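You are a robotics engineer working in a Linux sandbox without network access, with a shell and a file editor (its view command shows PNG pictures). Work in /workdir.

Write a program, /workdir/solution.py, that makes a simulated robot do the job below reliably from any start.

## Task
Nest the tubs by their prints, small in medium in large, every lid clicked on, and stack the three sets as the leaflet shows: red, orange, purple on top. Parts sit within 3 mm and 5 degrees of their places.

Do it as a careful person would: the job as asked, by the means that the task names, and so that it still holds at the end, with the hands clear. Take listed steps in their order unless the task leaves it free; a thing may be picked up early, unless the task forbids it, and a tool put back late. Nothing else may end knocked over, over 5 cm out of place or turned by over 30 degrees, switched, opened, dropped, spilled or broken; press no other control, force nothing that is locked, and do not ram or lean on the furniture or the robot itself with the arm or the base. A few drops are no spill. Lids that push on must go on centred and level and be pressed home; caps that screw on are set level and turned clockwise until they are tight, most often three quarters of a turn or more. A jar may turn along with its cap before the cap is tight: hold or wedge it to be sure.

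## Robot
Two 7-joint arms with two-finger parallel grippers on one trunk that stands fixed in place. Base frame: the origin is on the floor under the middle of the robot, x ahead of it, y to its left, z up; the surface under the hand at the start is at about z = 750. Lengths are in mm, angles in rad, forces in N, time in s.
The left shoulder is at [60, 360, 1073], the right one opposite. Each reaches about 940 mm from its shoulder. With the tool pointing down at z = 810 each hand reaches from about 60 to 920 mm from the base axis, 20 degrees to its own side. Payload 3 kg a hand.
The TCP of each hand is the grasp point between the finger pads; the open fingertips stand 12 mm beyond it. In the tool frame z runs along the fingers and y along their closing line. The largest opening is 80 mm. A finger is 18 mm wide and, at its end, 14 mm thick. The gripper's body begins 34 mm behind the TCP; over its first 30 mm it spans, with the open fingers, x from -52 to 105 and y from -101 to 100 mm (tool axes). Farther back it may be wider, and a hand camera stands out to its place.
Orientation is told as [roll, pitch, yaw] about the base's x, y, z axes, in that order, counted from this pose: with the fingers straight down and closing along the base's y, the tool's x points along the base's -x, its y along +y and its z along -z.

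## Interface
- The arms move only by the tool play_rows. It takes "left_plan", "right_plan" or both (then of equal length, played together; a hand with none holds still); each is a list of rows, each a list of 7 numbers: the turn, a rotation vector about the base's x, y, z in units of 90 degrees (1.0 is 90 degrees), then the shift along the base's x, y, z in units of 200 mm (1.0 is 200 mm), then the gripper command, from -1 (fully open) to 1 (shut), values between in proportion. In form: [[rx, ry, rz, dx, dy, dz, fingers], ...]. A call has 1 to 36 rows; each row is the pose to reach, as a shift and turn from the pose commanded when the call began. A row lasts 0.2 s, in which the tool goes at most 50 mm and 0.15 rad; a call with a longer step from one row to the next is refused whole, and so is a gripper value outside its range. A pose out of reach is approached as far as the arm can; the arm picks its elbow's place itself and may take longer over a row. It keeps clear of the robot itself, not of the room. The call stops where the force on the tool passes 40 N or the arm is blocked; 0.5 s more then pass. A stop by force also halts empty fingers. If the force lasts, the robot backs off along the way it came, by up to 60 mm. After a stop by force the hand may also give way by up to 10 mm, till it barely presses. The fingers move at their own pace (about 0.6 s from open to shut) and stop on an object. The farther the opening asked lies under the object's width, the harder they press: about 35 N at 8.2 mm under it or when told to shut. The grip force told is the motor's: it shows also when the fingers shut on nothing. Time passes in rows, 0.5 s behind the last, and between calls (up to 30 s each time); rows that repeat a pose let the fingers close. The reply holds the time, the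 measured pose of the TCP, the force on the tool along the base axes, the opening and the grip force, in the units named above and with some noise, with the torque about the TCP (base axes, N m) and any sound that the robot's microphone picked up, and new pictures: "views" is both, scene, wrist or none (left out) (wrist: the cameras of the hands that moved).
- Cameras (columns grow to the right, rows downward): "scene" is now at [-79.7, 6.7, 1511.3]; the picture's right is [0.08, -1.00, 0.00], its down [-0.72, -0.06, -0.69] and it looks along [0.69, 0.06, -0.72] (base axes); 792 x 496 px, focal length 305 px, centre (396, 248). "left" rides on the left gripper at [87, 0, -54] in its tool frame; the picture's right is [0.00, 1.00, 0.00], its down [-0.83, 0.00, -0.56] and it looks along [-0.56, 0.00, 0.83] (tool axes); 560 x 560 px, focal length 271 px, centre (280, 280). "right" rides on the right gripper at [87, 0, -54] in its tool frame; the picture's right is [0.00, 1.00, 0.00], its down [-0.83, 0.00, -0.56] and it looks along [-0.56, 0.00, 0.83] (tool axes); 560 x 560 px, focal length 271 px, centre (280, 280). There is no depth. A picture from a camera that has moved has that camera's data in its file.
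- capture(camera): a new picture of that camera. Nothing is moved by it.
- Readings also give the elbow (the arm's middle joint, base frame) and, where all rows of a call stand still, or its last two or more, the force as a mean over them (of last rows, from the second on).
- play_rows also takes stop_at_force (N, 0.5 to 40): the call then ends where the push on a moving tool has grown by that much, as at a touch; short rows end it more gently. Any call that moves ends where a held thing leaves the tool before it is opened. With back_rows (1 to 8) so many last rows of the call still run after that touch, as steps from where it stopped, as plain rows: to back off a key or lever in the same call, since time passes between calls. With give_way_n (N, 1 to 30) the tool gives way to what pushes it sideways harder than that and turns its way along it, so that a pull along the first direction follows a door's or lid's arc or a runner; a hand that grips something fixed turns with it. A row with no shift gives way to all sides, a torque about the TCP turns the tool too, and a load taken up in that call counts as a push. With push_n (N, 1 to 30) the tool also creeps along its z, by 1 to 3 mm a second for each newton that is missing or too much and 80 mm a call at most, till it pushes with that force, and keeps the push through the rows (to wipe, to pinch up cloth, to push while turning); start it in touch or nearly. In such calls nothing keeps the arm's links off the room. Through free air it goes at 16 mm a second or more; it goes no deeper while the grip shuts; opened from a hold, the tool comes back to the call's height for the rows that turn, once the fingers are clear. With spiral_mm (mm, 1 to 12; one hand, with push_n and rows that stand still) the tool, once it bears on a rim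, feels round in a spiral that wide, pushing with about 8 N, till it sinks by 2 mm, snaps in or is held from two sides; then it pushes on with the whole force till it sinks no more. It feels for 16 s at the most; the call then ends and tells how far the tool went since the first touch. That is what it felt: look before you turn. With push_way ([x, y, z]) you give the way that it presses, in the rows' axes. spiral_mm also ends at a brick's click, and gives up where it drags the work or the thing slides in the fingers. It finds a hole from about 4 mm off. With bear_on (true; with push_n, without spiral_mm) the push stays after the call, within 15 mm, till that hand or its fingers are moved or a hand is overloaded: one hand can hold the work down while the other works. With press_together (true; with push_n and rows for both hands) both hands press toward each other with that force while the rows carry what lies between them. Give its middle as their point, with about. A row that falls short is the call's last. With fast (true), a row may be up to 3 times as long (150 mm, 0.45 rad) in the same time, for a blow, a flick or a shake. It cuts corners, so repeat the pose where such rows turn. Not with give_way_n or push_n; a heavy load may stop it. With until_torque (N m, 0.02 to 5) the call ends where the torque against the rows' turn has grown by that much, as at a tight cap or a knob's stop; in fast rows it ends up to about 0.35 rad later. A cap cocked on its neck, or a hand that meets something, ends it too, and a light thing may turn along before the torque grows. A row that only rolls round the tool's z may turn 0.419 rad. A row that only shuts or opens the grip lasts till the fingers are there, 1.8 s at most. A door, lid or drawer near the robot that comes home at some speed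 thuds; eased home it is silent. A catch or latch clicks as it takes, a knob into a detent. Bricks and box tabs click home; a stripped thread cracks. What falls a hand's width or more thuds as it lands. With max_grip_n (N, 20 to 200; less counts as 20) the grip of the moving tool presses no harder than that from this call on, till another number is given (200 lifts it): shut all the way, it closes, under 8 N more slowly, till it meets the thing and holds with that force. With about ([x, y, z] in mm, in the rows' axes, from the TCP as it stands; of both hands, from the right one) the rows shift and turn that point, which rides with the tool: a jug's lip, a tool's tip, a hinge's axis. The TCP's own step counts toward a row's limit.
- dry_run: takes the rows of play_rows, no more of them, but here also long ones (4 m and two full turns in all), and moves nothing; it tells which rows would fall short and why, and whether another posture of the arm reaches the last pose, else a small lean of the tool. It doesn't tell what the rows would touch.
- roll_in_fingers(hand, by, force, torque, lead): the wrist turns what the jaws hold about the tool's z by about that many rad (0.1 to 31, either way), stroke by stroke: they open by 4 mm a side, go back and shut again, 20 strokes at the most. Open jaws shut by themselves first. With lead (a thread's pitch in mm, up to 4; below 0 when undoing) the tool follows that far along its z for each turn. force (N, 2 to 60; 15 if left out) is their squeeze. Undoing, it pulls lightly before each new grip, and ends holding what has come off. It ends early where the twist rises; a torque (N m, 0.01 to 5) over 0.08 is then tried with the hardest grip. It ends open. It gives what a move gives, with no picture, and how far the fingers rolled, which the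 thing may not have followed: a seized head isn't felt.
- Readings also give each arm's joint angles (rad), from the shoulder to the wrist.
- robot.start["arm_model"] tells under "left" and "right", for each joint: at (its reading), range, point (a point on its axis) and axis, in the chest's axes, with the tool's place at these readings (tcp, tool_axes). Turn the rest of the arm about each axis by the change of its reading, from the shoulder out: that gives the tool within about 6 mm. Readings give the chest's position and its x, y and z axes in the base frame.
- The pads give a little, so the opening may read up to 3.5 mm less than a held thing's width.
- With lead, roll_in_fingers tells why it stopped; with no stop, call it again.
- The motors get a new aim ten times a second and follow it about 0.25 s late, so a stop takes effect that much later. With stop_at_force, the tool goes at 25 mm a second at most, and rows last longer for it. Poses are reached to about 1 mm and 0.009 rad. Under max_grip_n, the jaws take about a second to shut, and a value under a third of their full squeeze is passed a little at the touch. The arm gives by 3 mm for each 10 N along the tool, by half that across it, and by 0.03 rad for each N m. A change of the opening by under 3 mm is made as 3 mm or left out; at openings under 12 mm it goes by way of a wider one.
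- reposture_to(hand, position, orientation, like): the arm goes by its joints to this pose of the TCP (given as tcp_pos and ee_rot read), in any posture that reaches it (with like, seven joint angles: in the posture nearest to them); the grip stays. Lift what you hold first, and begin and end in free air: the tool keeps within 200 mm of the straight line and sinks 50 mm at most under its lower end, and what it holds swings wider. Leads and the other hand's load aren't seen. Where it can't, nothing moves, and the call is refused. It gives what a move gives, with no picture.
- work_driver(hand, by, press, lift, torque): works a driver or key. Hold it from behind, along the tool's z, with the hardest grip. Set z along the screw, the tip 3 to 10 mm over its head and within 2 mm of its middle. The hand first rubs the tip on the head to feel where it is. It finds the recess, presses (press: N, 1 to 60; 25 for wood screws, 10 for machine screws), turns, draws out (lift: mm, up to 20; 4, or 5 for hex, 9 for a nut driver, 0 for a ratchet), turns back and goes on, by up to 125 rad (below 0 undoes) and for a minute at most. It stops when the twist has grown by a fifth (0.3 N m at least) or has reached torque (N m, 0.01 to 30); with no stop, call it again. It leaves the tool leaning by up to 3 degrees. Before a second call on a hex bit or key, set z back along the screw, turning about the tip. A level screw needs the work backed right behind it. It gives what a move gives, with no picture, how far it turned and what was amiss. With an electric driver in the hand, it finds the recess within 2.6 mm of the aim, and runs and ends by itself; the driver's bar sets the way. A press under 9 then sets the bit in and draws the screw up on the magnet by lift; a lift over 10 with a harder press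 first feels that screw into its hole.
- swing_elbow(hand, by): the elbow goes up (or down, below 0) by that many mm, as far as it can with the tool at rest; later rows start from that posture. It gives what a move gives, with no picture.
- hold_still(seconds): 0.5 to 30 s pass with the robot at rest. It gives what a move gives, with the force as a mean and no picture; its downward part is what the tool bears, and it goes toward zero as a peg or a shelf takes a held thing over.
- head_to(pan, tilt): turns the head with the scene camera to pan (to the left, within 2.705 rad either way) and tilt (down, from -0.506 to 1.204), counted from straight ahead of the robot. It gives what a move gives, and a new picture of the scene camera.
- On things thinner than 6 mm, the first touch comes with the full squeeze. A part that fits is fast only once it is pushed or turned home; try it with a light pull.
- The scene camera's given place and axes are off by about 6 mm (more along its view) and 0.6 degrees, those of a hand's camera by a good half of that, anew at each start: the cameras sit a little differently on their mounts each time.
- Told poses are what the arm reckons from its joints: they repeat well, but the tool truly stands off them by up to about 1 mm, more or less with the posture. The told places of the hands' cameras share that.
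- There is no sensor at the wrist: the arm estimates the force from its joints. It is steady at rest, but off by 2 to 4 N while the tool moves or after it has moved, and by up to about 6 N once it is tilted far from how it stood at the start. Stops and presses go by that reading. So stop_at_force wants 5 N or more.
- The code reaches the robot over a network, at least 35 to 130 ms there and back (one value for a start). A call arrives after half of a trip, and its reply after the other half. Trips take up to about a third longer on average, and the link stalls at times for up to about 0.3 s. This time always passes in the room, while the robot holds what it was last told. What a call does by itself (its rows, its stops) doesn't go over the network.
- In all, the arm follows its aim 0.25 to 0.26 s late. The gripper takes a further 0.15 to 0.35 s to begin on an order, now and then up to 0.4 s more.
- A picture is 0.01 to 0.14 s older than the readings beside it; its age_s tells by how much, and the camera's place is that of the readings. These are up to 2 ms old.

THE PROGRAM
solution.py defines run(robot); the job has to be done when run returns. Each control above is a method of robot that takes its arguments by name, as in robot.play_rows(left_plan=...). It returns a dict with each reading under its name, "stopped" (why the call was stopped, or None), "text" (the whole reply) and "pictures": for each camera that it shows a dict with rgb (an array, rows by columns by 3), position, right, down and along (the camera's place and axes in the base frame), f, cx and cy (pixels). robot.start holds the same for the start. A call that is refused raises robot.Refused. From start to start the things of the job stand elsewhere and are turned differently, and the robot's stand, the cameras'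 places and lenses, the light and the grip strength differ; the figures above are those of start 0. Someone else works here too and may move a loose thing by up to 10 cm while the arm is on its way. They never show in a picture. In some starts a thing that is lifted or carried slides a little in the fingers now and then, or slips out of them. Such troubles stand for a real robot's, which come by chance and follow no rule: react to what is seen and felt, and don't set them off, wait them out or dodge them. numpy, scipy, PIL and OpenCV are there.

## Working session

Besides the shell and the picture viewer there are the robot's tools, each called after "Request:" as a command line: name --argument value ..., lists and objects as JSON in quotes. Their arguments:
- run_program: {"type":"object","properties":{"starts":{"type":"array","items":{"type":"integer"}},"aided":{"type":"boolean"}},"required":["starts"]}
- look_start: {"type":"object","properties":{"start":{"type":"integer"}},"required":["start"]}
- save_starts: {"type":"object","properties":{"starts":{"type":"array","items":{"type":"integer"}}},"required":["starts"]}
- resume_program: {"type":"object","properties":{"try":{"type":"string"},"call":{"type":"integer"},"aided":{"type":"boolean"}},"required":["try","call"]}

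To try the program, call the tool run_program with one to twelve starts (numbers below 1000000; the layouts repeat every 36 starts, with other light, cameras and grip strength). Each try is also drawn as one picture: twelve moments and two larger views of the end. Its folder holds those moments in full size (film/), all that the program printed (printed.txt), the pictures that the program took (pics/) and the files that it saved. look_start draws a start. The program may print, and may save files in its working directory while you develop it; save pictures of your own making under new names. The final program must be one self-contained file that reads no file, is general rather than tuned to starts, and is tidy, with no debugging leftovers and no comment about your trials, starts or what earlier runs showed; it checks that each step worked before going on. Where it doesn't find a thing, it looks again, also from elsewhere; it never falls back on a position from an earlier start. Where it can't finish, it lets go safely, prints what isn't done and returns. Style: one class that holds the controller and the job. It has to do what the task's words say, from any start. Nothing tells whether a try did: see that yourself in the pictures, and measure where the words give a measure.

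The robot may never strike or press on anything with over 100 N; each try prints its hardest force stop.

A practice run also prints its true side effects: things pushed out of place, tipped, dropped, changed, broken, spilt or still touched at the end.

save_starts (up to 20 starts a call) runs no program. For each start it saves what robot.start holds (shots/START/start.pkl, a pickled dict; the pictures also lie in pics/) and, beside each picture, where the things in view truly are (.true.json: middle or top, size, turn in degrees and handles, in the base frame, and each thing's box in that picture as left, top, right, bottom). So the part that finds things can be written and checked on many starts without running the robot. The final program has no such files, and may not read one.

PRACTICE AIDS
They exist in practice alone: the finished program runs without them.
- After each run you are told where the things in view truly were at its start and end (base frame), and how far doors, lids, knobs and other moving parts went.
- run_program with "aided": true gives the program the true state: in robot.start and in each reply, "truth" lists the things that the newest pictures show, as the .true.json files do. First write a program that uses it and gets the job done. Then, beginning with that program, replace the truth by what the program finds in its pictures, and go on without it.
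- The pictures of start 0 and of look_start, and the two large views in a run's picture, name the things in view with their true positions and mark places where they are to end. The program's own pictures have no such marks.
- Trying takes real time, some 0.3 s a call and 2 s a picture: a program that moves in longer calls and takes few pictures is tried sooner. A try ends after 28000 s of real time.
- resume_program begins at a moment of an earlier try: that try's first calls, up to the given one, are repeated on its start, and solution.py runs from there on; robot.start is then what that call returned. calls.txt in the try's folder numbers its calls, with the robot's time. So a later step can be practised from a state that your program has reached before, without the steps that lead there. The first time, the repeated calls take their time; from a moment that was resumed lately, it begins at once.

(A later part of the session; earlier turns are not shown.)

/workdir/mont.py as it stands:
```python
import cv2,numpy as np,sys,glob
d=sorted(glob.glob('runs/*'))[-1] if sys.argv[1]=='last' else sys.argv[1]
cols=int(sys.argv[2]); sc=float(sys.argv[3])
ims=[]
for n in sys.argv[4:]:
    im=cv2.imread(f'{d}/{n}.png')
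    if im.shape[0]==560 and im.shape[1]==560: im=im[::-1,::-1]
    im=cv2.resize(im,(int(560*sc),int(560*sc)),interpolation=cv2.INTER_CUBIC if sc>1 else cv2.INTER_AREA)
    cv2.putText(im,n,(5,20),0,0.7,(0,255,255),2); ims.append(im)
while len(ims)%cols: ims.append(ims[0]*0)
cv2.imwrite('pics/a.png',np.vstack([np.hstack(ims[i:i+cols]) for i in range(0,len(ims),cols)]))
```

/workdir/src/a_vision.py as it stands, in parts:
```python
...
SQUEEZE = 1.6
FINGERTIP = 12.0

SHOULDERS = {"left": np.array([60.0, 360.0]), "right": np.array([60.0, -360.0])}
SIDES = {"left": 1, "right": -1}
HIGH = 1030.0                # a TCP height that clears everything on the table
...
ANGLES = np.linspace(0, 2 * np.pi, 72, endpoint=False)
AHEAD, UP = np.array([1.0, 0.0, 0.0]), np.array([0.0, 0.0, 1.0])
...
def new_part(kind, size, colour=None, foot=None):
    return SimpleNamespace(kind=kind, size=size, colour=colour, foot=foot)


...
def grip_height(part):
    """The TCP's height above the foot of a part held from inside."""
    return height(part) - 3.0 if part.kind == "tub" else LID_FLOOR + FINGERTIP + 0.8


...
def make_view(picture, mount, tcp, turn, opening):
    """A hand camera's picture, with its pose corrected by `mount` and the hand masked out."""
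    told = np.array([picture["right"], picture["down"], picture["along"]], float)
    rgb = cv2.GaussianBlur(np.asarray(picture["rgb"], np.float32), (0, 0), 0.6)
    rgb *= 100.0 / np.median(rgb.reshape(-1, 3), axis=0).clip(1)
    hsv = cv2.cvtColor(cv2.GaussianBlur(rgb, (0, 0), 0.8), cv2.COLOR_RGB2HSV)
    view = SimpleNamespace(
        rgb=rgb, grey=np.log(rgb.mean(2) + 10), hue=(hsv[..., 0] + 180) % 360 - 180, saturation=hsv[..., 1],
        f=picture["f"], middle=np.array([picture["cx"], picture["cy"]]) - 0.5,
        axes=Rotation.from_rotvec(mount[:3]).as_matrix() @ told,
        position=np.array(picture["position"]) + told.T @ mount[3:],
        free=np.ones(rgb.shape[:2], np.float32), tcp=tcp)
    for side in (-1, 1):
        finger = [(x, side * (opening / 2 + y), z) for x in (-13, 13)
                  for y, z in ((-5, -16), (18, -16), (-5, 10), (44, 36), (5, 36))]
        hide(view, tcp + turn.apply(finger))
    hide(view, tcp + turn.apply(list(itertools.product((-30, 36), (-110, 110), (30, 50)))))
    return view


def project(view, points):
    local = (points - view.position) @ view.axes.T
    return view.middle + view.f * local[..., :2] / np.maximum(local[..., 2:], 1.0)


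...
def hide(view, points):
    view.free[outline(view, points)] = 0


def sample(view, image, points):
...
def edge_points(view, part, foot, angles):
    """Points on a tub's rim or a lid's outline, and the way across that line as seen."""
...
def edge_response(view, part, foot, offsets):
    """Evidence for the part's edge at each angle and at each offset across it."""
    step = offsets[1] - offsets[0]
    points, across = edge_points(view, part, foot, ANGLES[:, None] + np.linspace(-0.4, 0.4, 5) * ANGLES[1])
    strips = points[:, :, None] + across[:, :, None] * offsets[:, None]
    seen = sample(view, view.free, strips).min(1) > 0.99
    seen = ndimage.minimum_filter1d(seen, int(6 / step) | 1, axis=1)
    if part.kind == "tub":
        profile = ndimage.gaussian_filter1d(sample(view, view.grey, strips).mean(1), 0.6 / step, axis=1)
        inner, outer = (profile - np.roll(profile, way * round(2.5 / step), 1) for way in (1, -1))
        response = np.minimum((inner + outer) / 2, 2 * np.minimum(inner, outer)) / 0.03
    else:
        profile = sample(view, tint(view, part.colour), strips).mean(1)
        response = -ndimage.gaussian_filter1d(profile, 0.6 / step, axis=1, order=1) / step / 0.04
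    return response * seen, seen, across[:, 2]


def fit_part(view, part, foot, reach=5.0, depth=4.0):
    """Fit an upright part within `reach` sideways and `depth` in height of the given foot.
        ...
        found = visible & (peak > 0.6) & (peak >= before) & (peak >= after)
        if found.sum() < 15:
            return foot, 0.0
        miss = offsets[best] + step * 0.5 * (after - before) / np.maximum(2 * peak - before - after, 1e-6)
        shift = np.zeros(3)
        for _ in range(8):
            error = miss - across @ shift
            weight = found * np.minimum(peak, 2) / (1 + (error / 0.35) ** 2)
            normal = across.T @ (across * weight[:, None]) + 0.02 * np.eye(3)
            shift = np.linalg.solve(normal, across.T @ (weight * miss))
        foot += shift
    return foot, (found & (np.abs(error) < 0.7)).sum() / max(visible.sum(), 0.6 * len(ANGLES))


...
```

View /workdir/pics/a.png

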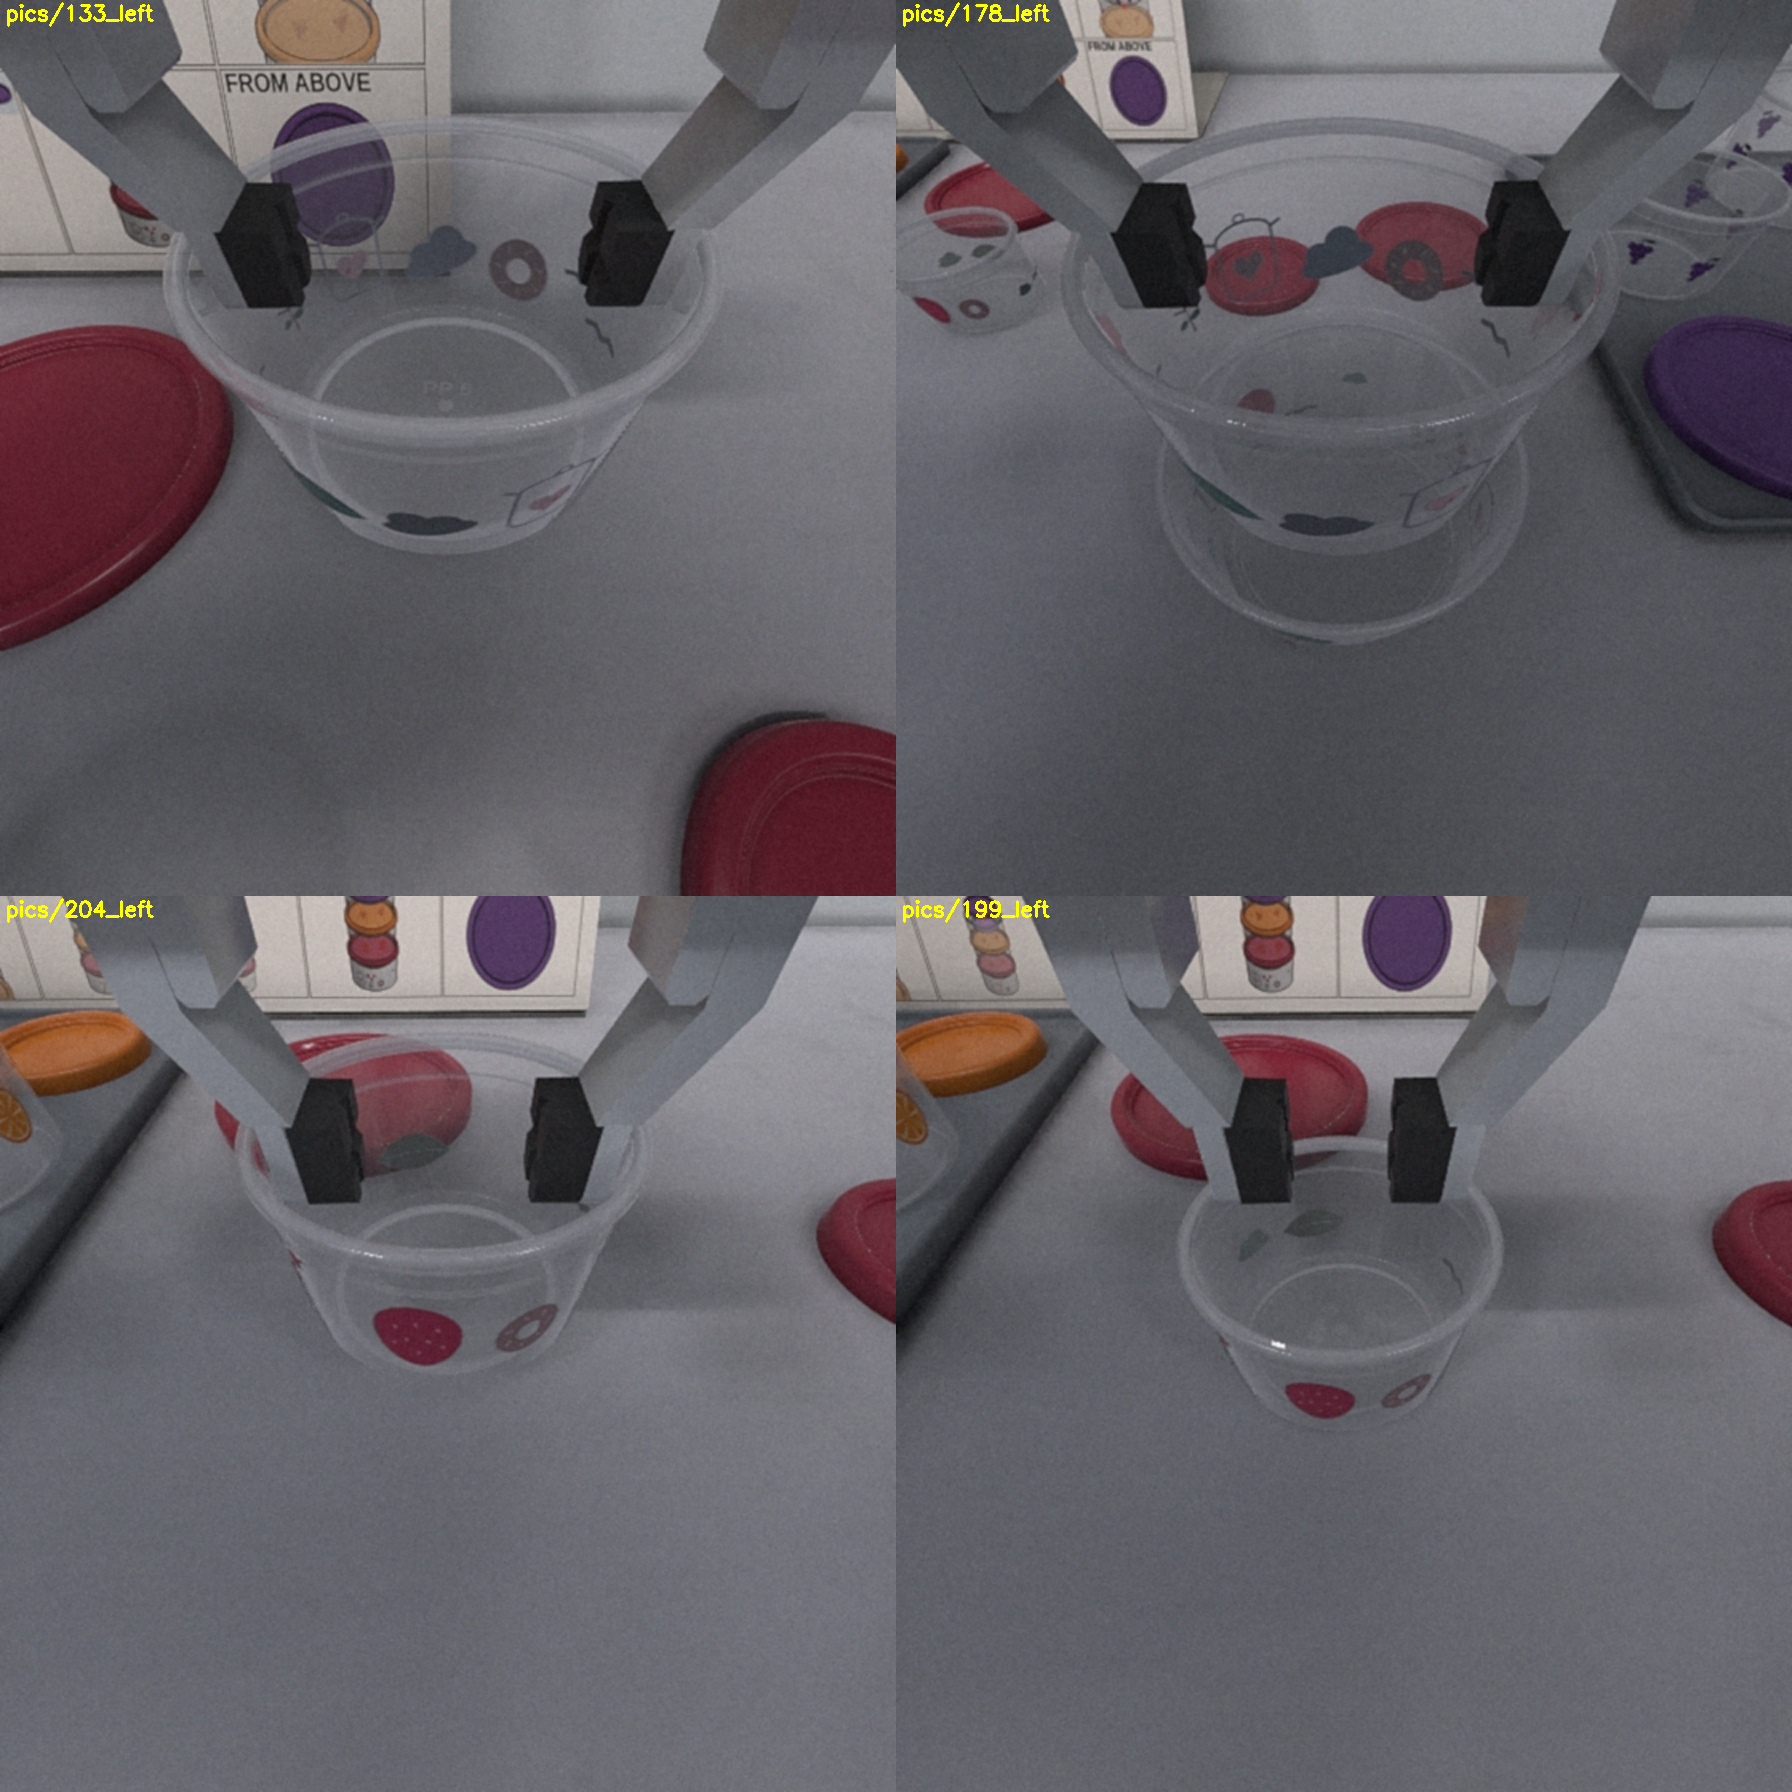

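```bash
cd /workdir && cat > off.py <<'EOF'
import json,re,glob,time
exec(open('/workdir/src/a_vision.py').read())
np.set_printoptions(precision=2,suppress=True,linewidth=200)
def mounts(run):
    M={}
    for l in open(run+'/log.txt'):
        m=re.match(r'\s+mount (\w+) (\[.*\])',l)
        if m: M[m[1]]=np.array(eval(m[2]))
    return M
def load(run,n,opening,mount=None):
    f=glob.glob(f'{run}/pics/{n:03d}_*.json')[0]; j=json.load(open(f)); h=f.split('_')[-1][:-5]
    j['rgb']=cv2.imread(f[:-5]+'.png')[:,:,::-1]
    cam=np.array([j['right'],j['down'],j['along']]).T
    tool=np.array([[0,1,0],[-0.8275,0,-0.5615],[-0.5615,0,0.8275]]).T
    T=cam@np.linalg.inv(tool); tcp=np.array(j['position'])-T@[87,0,-54]
    turn=Rotation.from_matrix(T@np.diag([-1.,1,-1]))
    v=make_view(j,mounts(run)[h] if mount is None else mount,tcp,turn,opening); v.raw=j['rgb']; v.turn=turn
    return v
def draw(v,part,foot,sc=1.6):
    im=v.raw[:,:,::-1].astype(np.float32); im=(im*1.4*(0.6+0.4*v.free[...,None])).clip(0,255).astype(np.uint8)
    im=cv2.resize(im,None,fx=sc,fy=sc,interpolation=cv2.INTER_CUBIC)
    for p in project(v,edge_points(v,part,foot,ANGLES)[0]): cv2.circle(im,tuple(((p+0.5)*sc-0.5).round().astype(int).tolist()),1,(0,255,0),-1)
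    return im[::-1,::-1]
def strip(v,part,foot):
    offs=np.arange(-8,8.01,0.125); pts,ac=edge_points(v,part,foot,np.linspace(0,2*np.pi,720))
    g=sample(v,v.grey,pts[:,None]+ac[:,None]*offs[:,None]).T
    g=g-np.median(g,0); return cv2.cvtColor((128+g*400).clip(0,255).astype(np.uint8),cv2.COLOR_GRAY2BGR)
EOF
cat > t5.py <<'EOF'
from off import *
run='runs/011_start0'; ims=[]
for n,s,w in((133,'medium',58.2),(178,'medium',58.2),(204,'small',34.6),(223,'small',34.6)):
    v=load(run,n,w); p=new_part('tub',s,'red'); f=v.tcp-UP*grip_height(p)
    a=draw(v,p,f)[:600]; b=cv2.resize(strip(v,p,f),(a.shape[1],200)); b[100,::8]=(0,255,0); ims.append(np.vstack([a,b]))
cv2.imwrite('pics/a.png',np.vstack([np.hstack(ims[:2]),np.hstack(ims[2:])]))
EOF
python3 t5.py
```

```text
(no output)
```

View /workdir/pics/a.png

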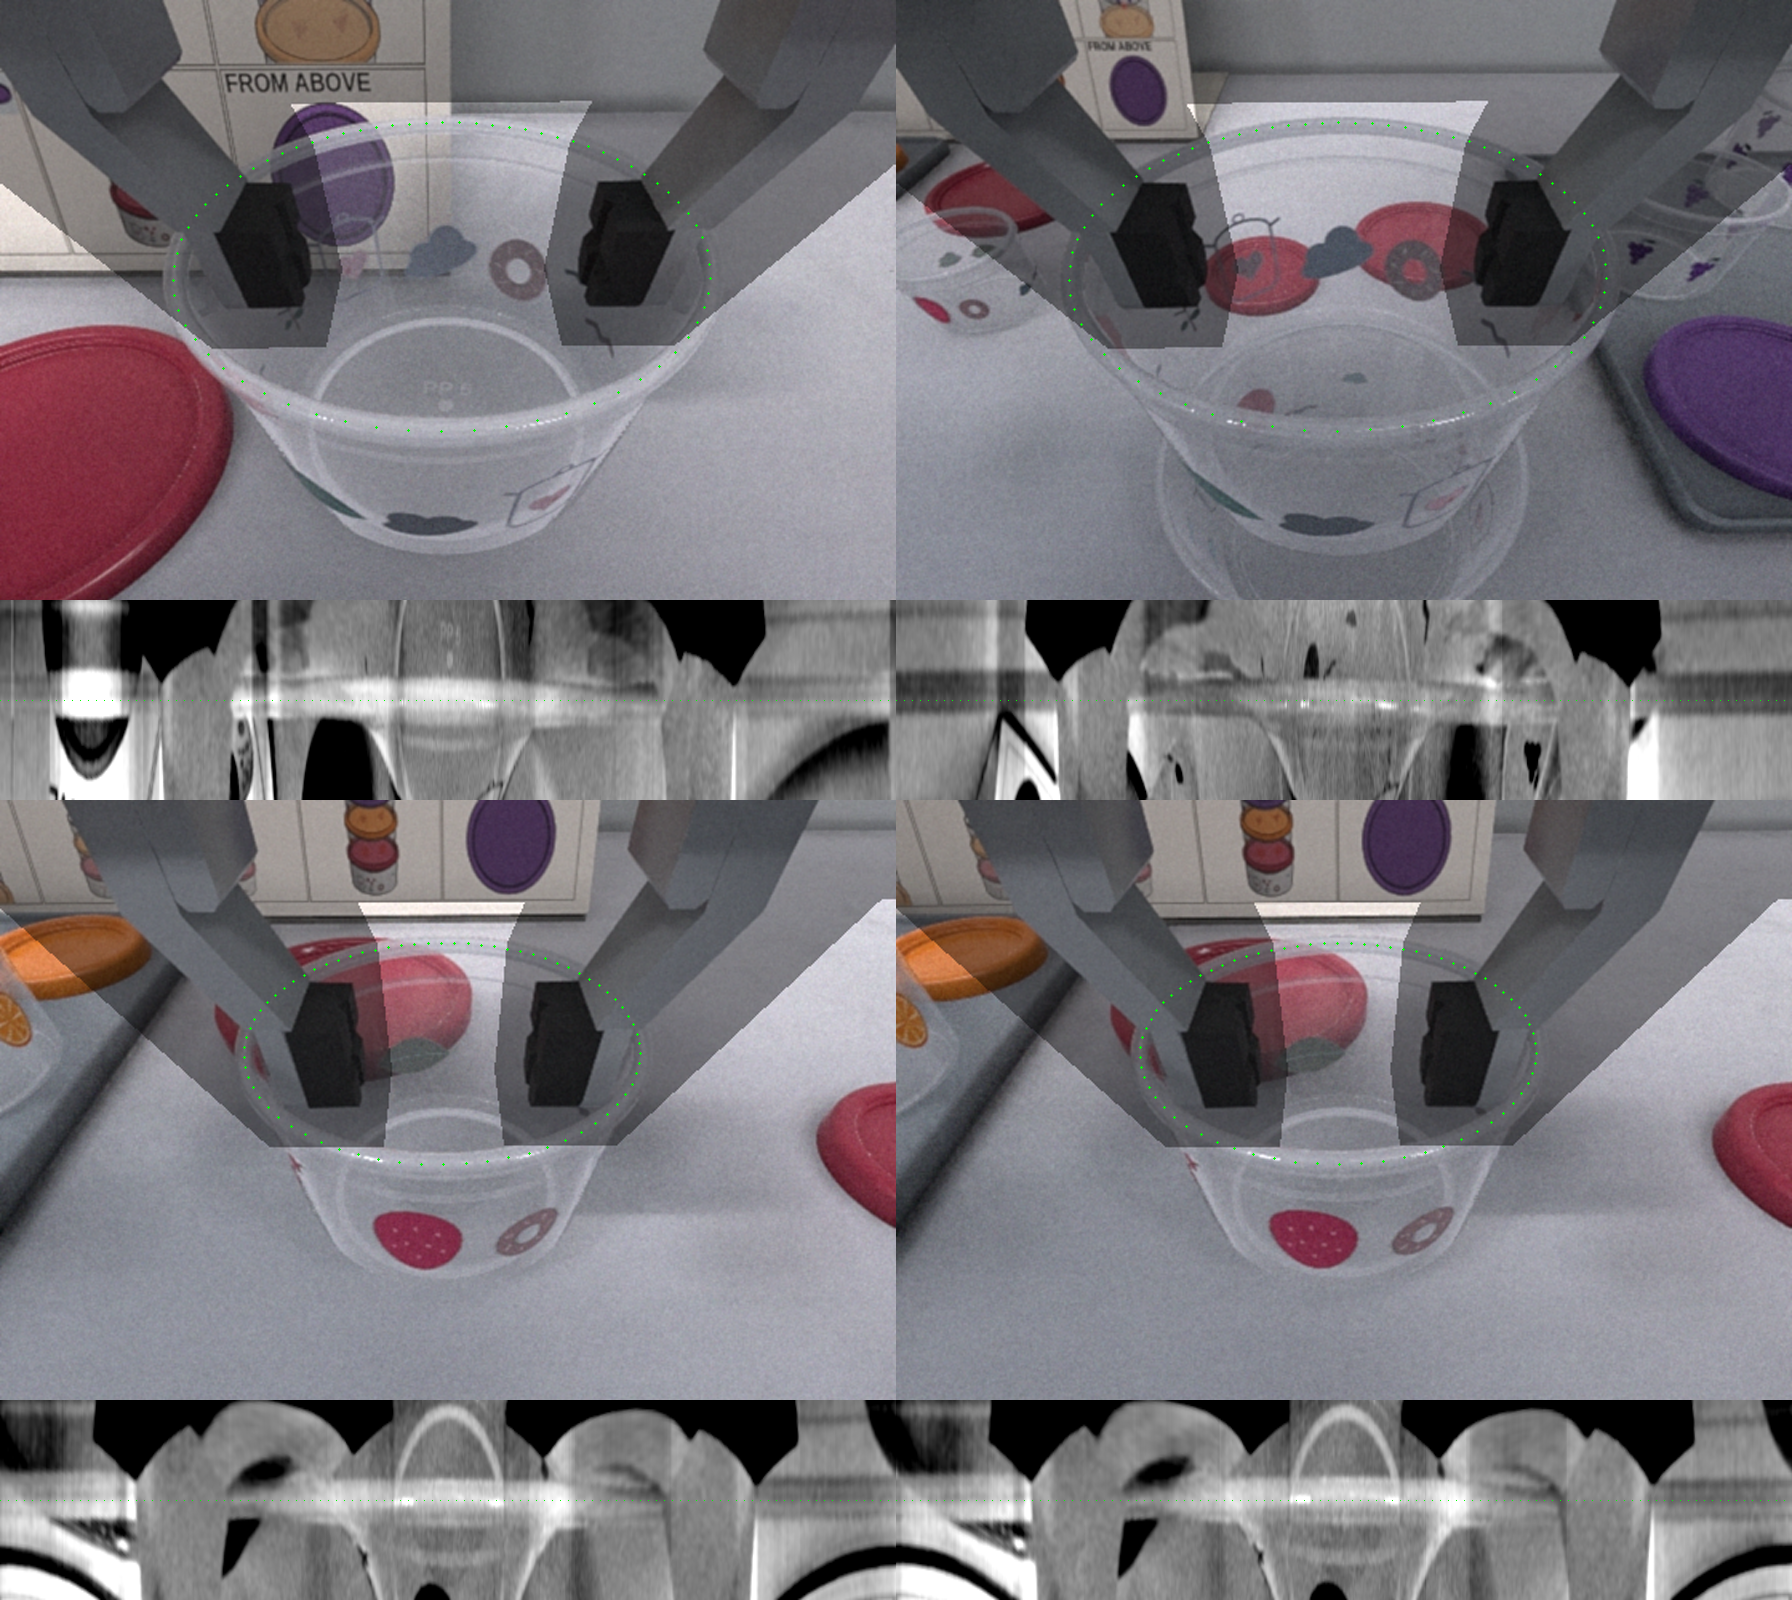

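```bash
cd /workdir && python3 - <<'EOF'
s=open('src/a_vision.py').read()
s=s.replace('''        finger = [(x, side * (opening / 2 + y), z) for x in (-13, 13)
                  for y, z in ((-5, -16), (18, -16), (-5, 10), (44, 36), (5, 36))]
        hide(view, tcp + turn.apply(finger))
''','''        for shape in FINGER:
            hide(view, tcp + turn.apply([(x, side * (opening / 2 + y), z) for x in (-10, 10) for y, z in shape]))
''')
s=s.replace('''FINGERTIP = 12.0
''','''FINGERTIP = 12.0
# A finger's pad and its slanted shank, outward from the pad's face and upward from the TCP.
FINGER = (((-1, -12), (14, -12), (14, 8), (-1, 12)), ((14, 6), (42, 34), (14, 34), (2, 12)))
''')
s=s.replace('''        inner, outer = (profile - np.roll(profile, way * round(2.5 / step), 1) for way in (1, -1))
        response = np.minimum((inner + outer) / 2, 2 * np.minimum(inner, outer)) / 0.03
''','''        inner, outer = (profile - np.roll(profile, way * round(2.5 / step), 1) for way in (1, -1))
        bright, dark = (np.minimum((a + b) / 2, 2 * np.minimum(a, b)) for a, b in ((inner, outer), (-inner, -outer)))
        response = np.maximum(bright, 0.7 * dark) / 0.03
''')
s=s.replace("seen = ndimage.minimum_filter1d(seen, int(6 / step) | 1, axis=1)","seen = ndimage.minimum_filter1d(seen, int(5 / step) | 1, axis=1)")
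open('src/a_vision.py','w').write(s)
EOF
cat > t5.py <<'EOF'
from off import *
run='runs/011_start0'; ims=[]
for n,s,w in((133,'medium',58.2),(178,'medium',58.2),(204,'small',34.6),(223,'small',34.6),(153,'medium',58.2),(172,'medium',58.2),(175,'medium',58.2),(241,'small',34.6),(260,'small',34.6),(278,'small',34.6),(199,'small',20),(125,'medium',43),(196,'small',20),(193,'medium',47)):
    v=load(run,n,w); p=new_part('tub',s,'red'); f=v.tcp-UP*grip_height(p)
    for r,d in((5,4),(3,2)):
        g,su=fit_part(v,p,f,r,d); print(n,g-f,round(su,2),end='   ')
    print()
    a=draw(v,p,f)[:600]; b=cv2.resize(strip(v,p,f),(a.shape[1],200)); b[100,::8]=(0,255,0); ims.append(np.vstack([a,b]))
cv2.imwrite('pics/a.png',np.vstack([np.hstack(ims[:2]),np.hstack(ims[2:4])]))
EOF
python3 t5.py; python3 t4.py | grep -v 'lid\|tub'
```

```text
133 [ 0.08 -0.62  0.12] 0.82   133 [ 0.08 -0.62  0.12] 0.82   
178 [ 0.53 -0.32 -0.94] 0.78   178 [ 0.53 -0.32 -0.94] 0.78   
204 [-2.77  0.5   3.18] 0.63   204 [-2.26  0.11  2.7 ] 0.67   
223 [-2.72  0.62  3.28] 0.56   223 [-1.74 -0.18  2.43] 0.65   
153 [ 0.12 -0.58 -0.05] 0.82   153 [ 0.12 -0.58 -0.05] 0.82   
172 [ 0.05 -0.56 -0.03] 0.82   172 [ 0.05 -0.56 -0.03] 0.82   
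175 [-8.57 -1.74  1.98] 0.63   175 [-2.26  1.64  0.22] 0.56   
241 [-2.55  0.52  2.4 ] 0.65   241 [-2.55  0.52  2.4 ] 0.65   
260 [-2.69  0.5   3.57] 0.56   260 [-2.    0.08  2.97] 0.58   
278 [-2.84  0.49  3.56] 0.51   278 [-2.42  0.18  3.15] 0.56   
199 [-3.76  5.78  1.41] 0.23   199 [-4.39  4.52  2.68] 0.23   
125 [12.14  2.55 -2.59] 0.0   125 [ 5.54 -2.7   1.25] 0.0   
196 [-9.3   1.91  3.29] 0.23   196 [-6.41 -1.48  2.09] 0.0   
193 [ 3.03  0.26 -0.05] 0.28   193 [ 3.03  0.26 -0.05] 0.28   
22 18 9.452569723129272
right [1, 1, 1, 0, 1, 1, 1, 0, 1]
    [-0.08 -0.27  0.38] [ 0.41  1.55 -8.02] [0.05 0.21 0.23 0.09 0.16 0.19 0.12]
left [1, 1, 1, 0, 1, 1, 1, 1, 1]
    [0.1  0.02 0.51] [ -2.47  -1.26 -10.65] [0.12 0.18 0.37 0.06 0.08 0.06 0.12 0.28]
13 18 8.9485182762146
19 18 8.956721782684326
right [1, 1, 1, 1, 1, 1, 1, 1, 1]
    [-0.41  0.31 -0.12] [-0.09  4.15 -0.06] [0.16 0.17 0.19 0.07 0.14 0.08 0.09 0.06 0.07]
left [1, 1, 1, 1, 1, 1, 1, 1, 1]
    [-0.05  0.29 -0.38] [-2.05  0.95 -2.55] [0.17 0.15 0.17 0.09 0.14 0.08 0.05 0.1  0.17]
30 18 9.710249900817871
right [1, 1, 1, 1, 1, 1, 1, 1, 1]
    [ 0.25  0.   -0.35] [ 0.24 -0.38 -4.37] [0.18 0.26 0.26 0.22 0.18 0.14 0.04 0.26 0.27]
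left [1, 1, 1, 1, 1, 1, 1, 1, 1]
    [0.18 0.17 0.05] [-1.61  1.37  4.3 ] [0.09 0.12 0.16 0.1  0.18 0.23 0.17 0.16 0.1 ]
```

View /workdir/pics/a.png

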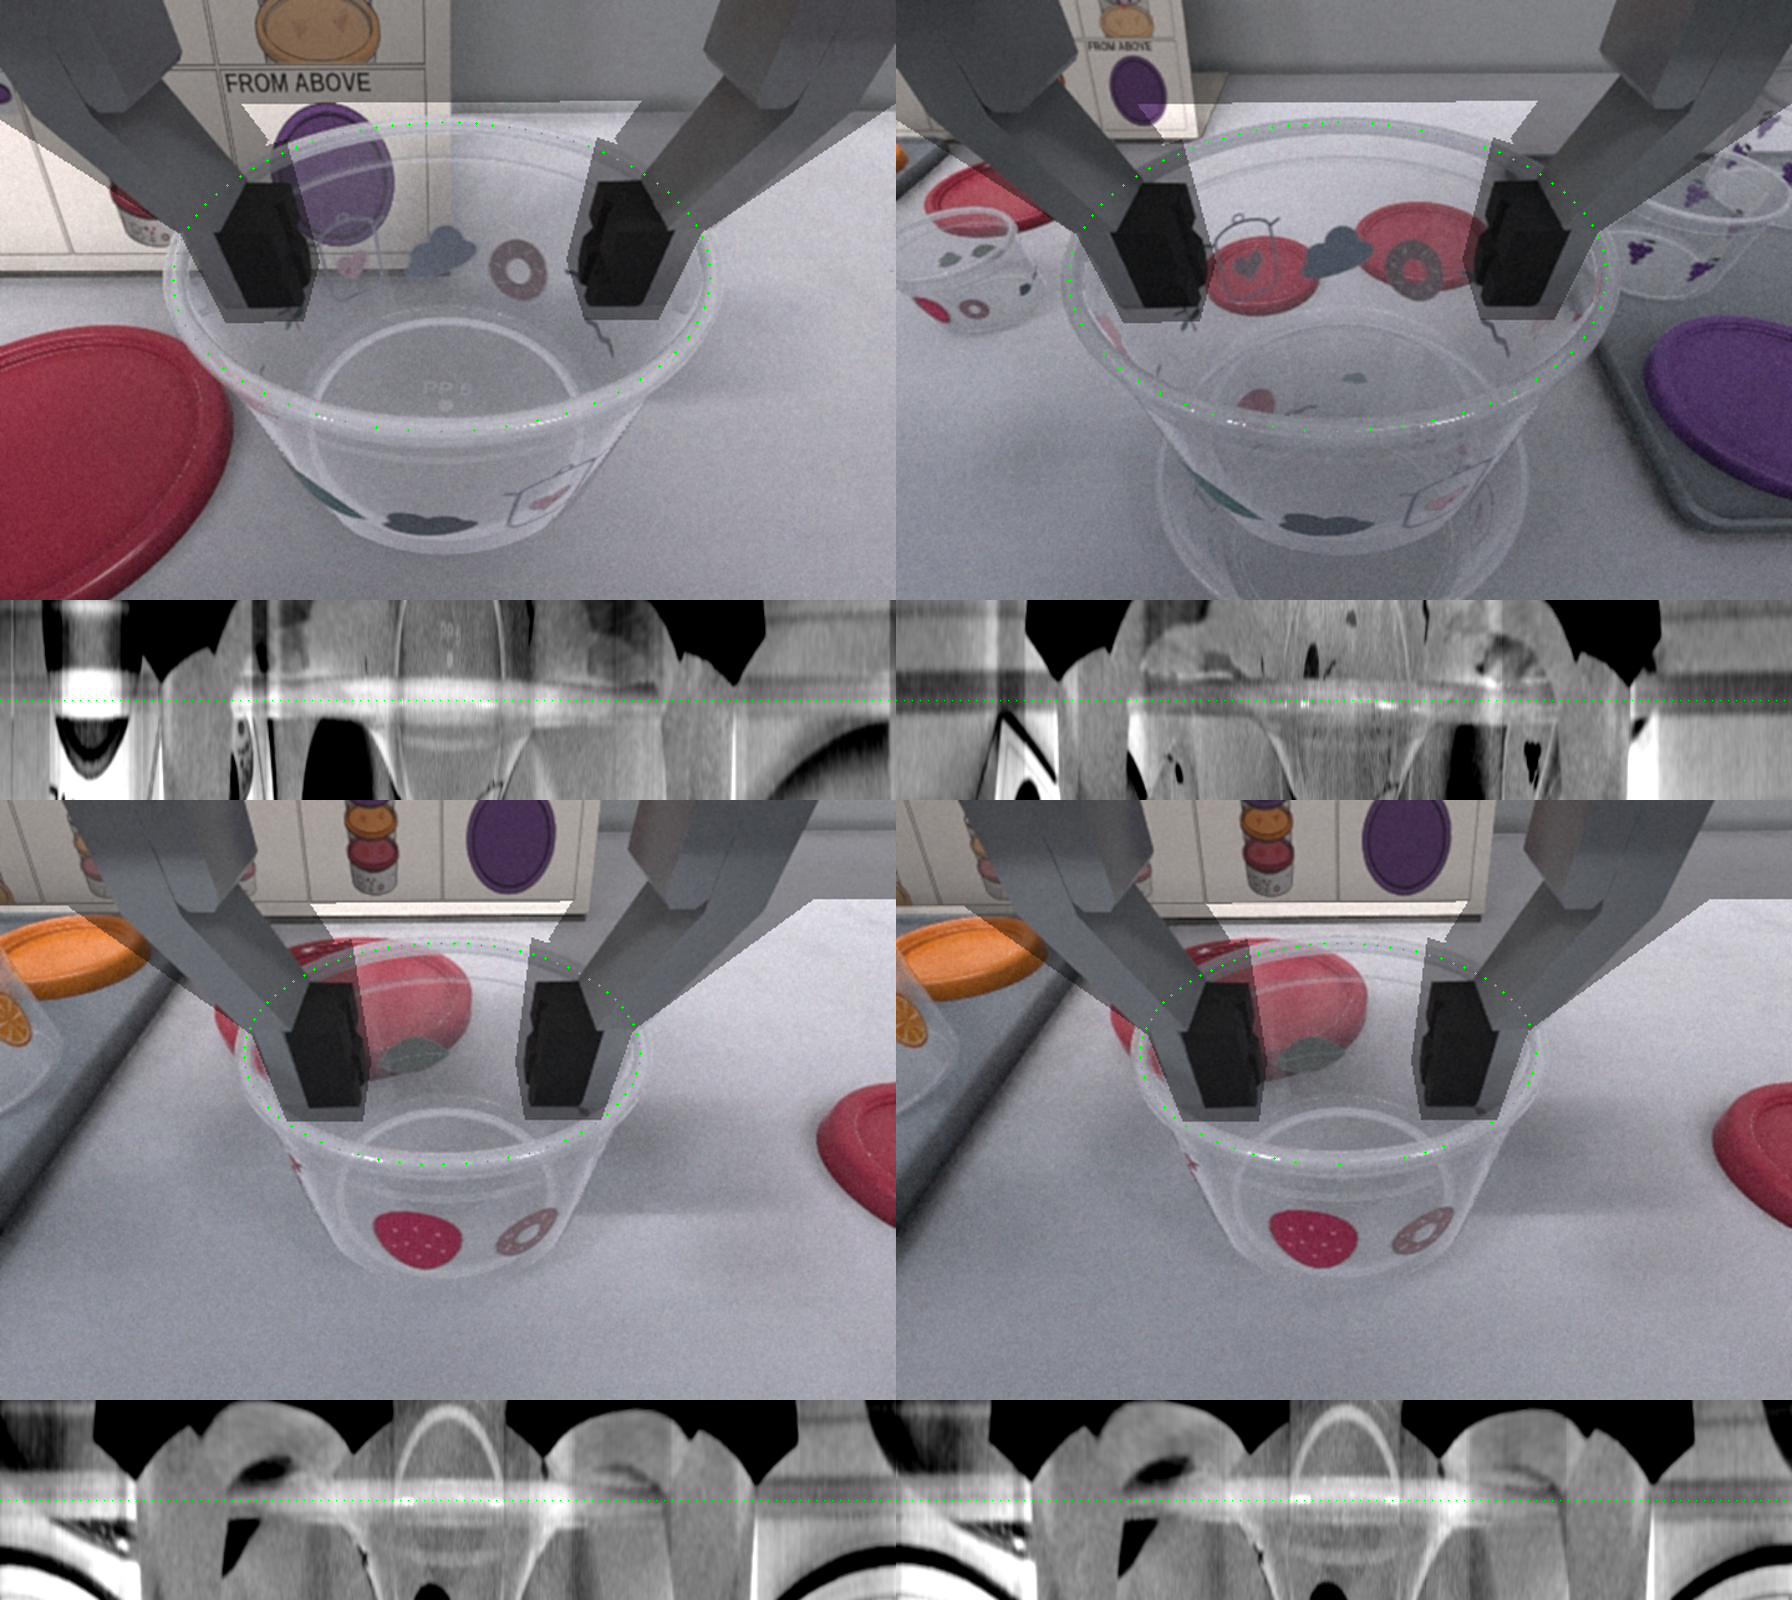

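```bash
cd /workdir && python3 - <<'EOF'
s=open('src/a_vision.py').read()
s=s.replace("normal = across.T @ (across * weight[:, None]) + 0.02 * np.eye(3)","normal = across.T @ (across * weight[:, None]) + np.diag([0.02, 0.02, 0.02 if depth else 1e6])")
open('src/a_vision.py','w').write(s)
EOF
sed -i 's/for r,d in((5,4),(3,2))/for r,d in((2,0),(4,0),(7,0))/' t5.py; python3 t5.py;  python3 mont.py last 2 1.2 pics/175_left pics/190_left pics/186_left 2>/dev/null || python3 mont.py last 2 1.4 pics/175_left pics/172_left
```

```text
133 [ 0.17 -0.65  0.  ] 0.83   133 [ 0.17 -0.65  0.  ] 0.83   133 [ 0.17 -0.65  0.  ] 0.83   
178 [-0.17 -0.45 -0.  ] 0.63   178 [-0.17 -0.45 -0.  ] 0.63   178 [-0.17 -0.45 -0.  ] 0.63   
204 [0.12 0.   0.  ] 0.44   204 [0.12 0.   0.  ] 0.44   204 [0.12 0.   0.  ] 0.44   
223 [0.49 0.3  0.  ] 0.37   223 [0.49 0.3  0.  ] 0.37   223 [0.49 0.3  0.  ] 0.37   
153 [ 0.09 -0.57 -0.  ] 0.8   153 [ 0.09 -0.57 -0.  ] 0.8   153 [ 0.09 -0.57 -0.  ] 0.8   
172 [ 0.03 -0.55 -0.  ] 0.82   172 [ 0.03 -0.55 -0.  ] 0.82   172 [ 0.03 -0.55 -0.  ] 0.82   
175 [-2.    1.47  0.  ] 0.51   175 [-2.    1.47  0.  ] 0.51   175 [-2.    1.47  0.  ] 0.51   
241 [-0.34 -0.29  0.  ] 0.46   241 [-0.34 -0.29  0.  ] 0.46   241 [-0.34 -0.29  0.  ] 0.46   
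260 [0.8  0.36 0.  ] 0.37   260 [0.8  0.36 0.  ] 0.37   260 [0.8  0.36 0.  ] 0.37   
278 [0.65 0.52 0.  ] 0.37   278 [0.65 0.52 0.  ] 0.37   278 [0.65 0.52 0.  ] 0.37   
199 [-1.18 -0.32  0.  ] 0.22   199 [-1.18 -0.32  0.  ] 0.22   199 [-1.95 -7.61 -0.  ] 0.21   
125 [-1. -2.  0.] 0.0   125 [-1.55  5.17 -0.  ] 0.18   125 [ 6. -2.  0.] 0.0   
196 [-2.1  -2.31  0.  ] 0.0   196 [-5.08 -0.46 -0.  ] 0.19   196 [0.66 6.87 0.  ] 0.0   
193 [-1.26 -1.89 -0.  ] 0.16   193 [ 3.26 -0.82 -0.  ] 0.2   193 [ 3.26 -0.82 -0.  ] 0.2   
```

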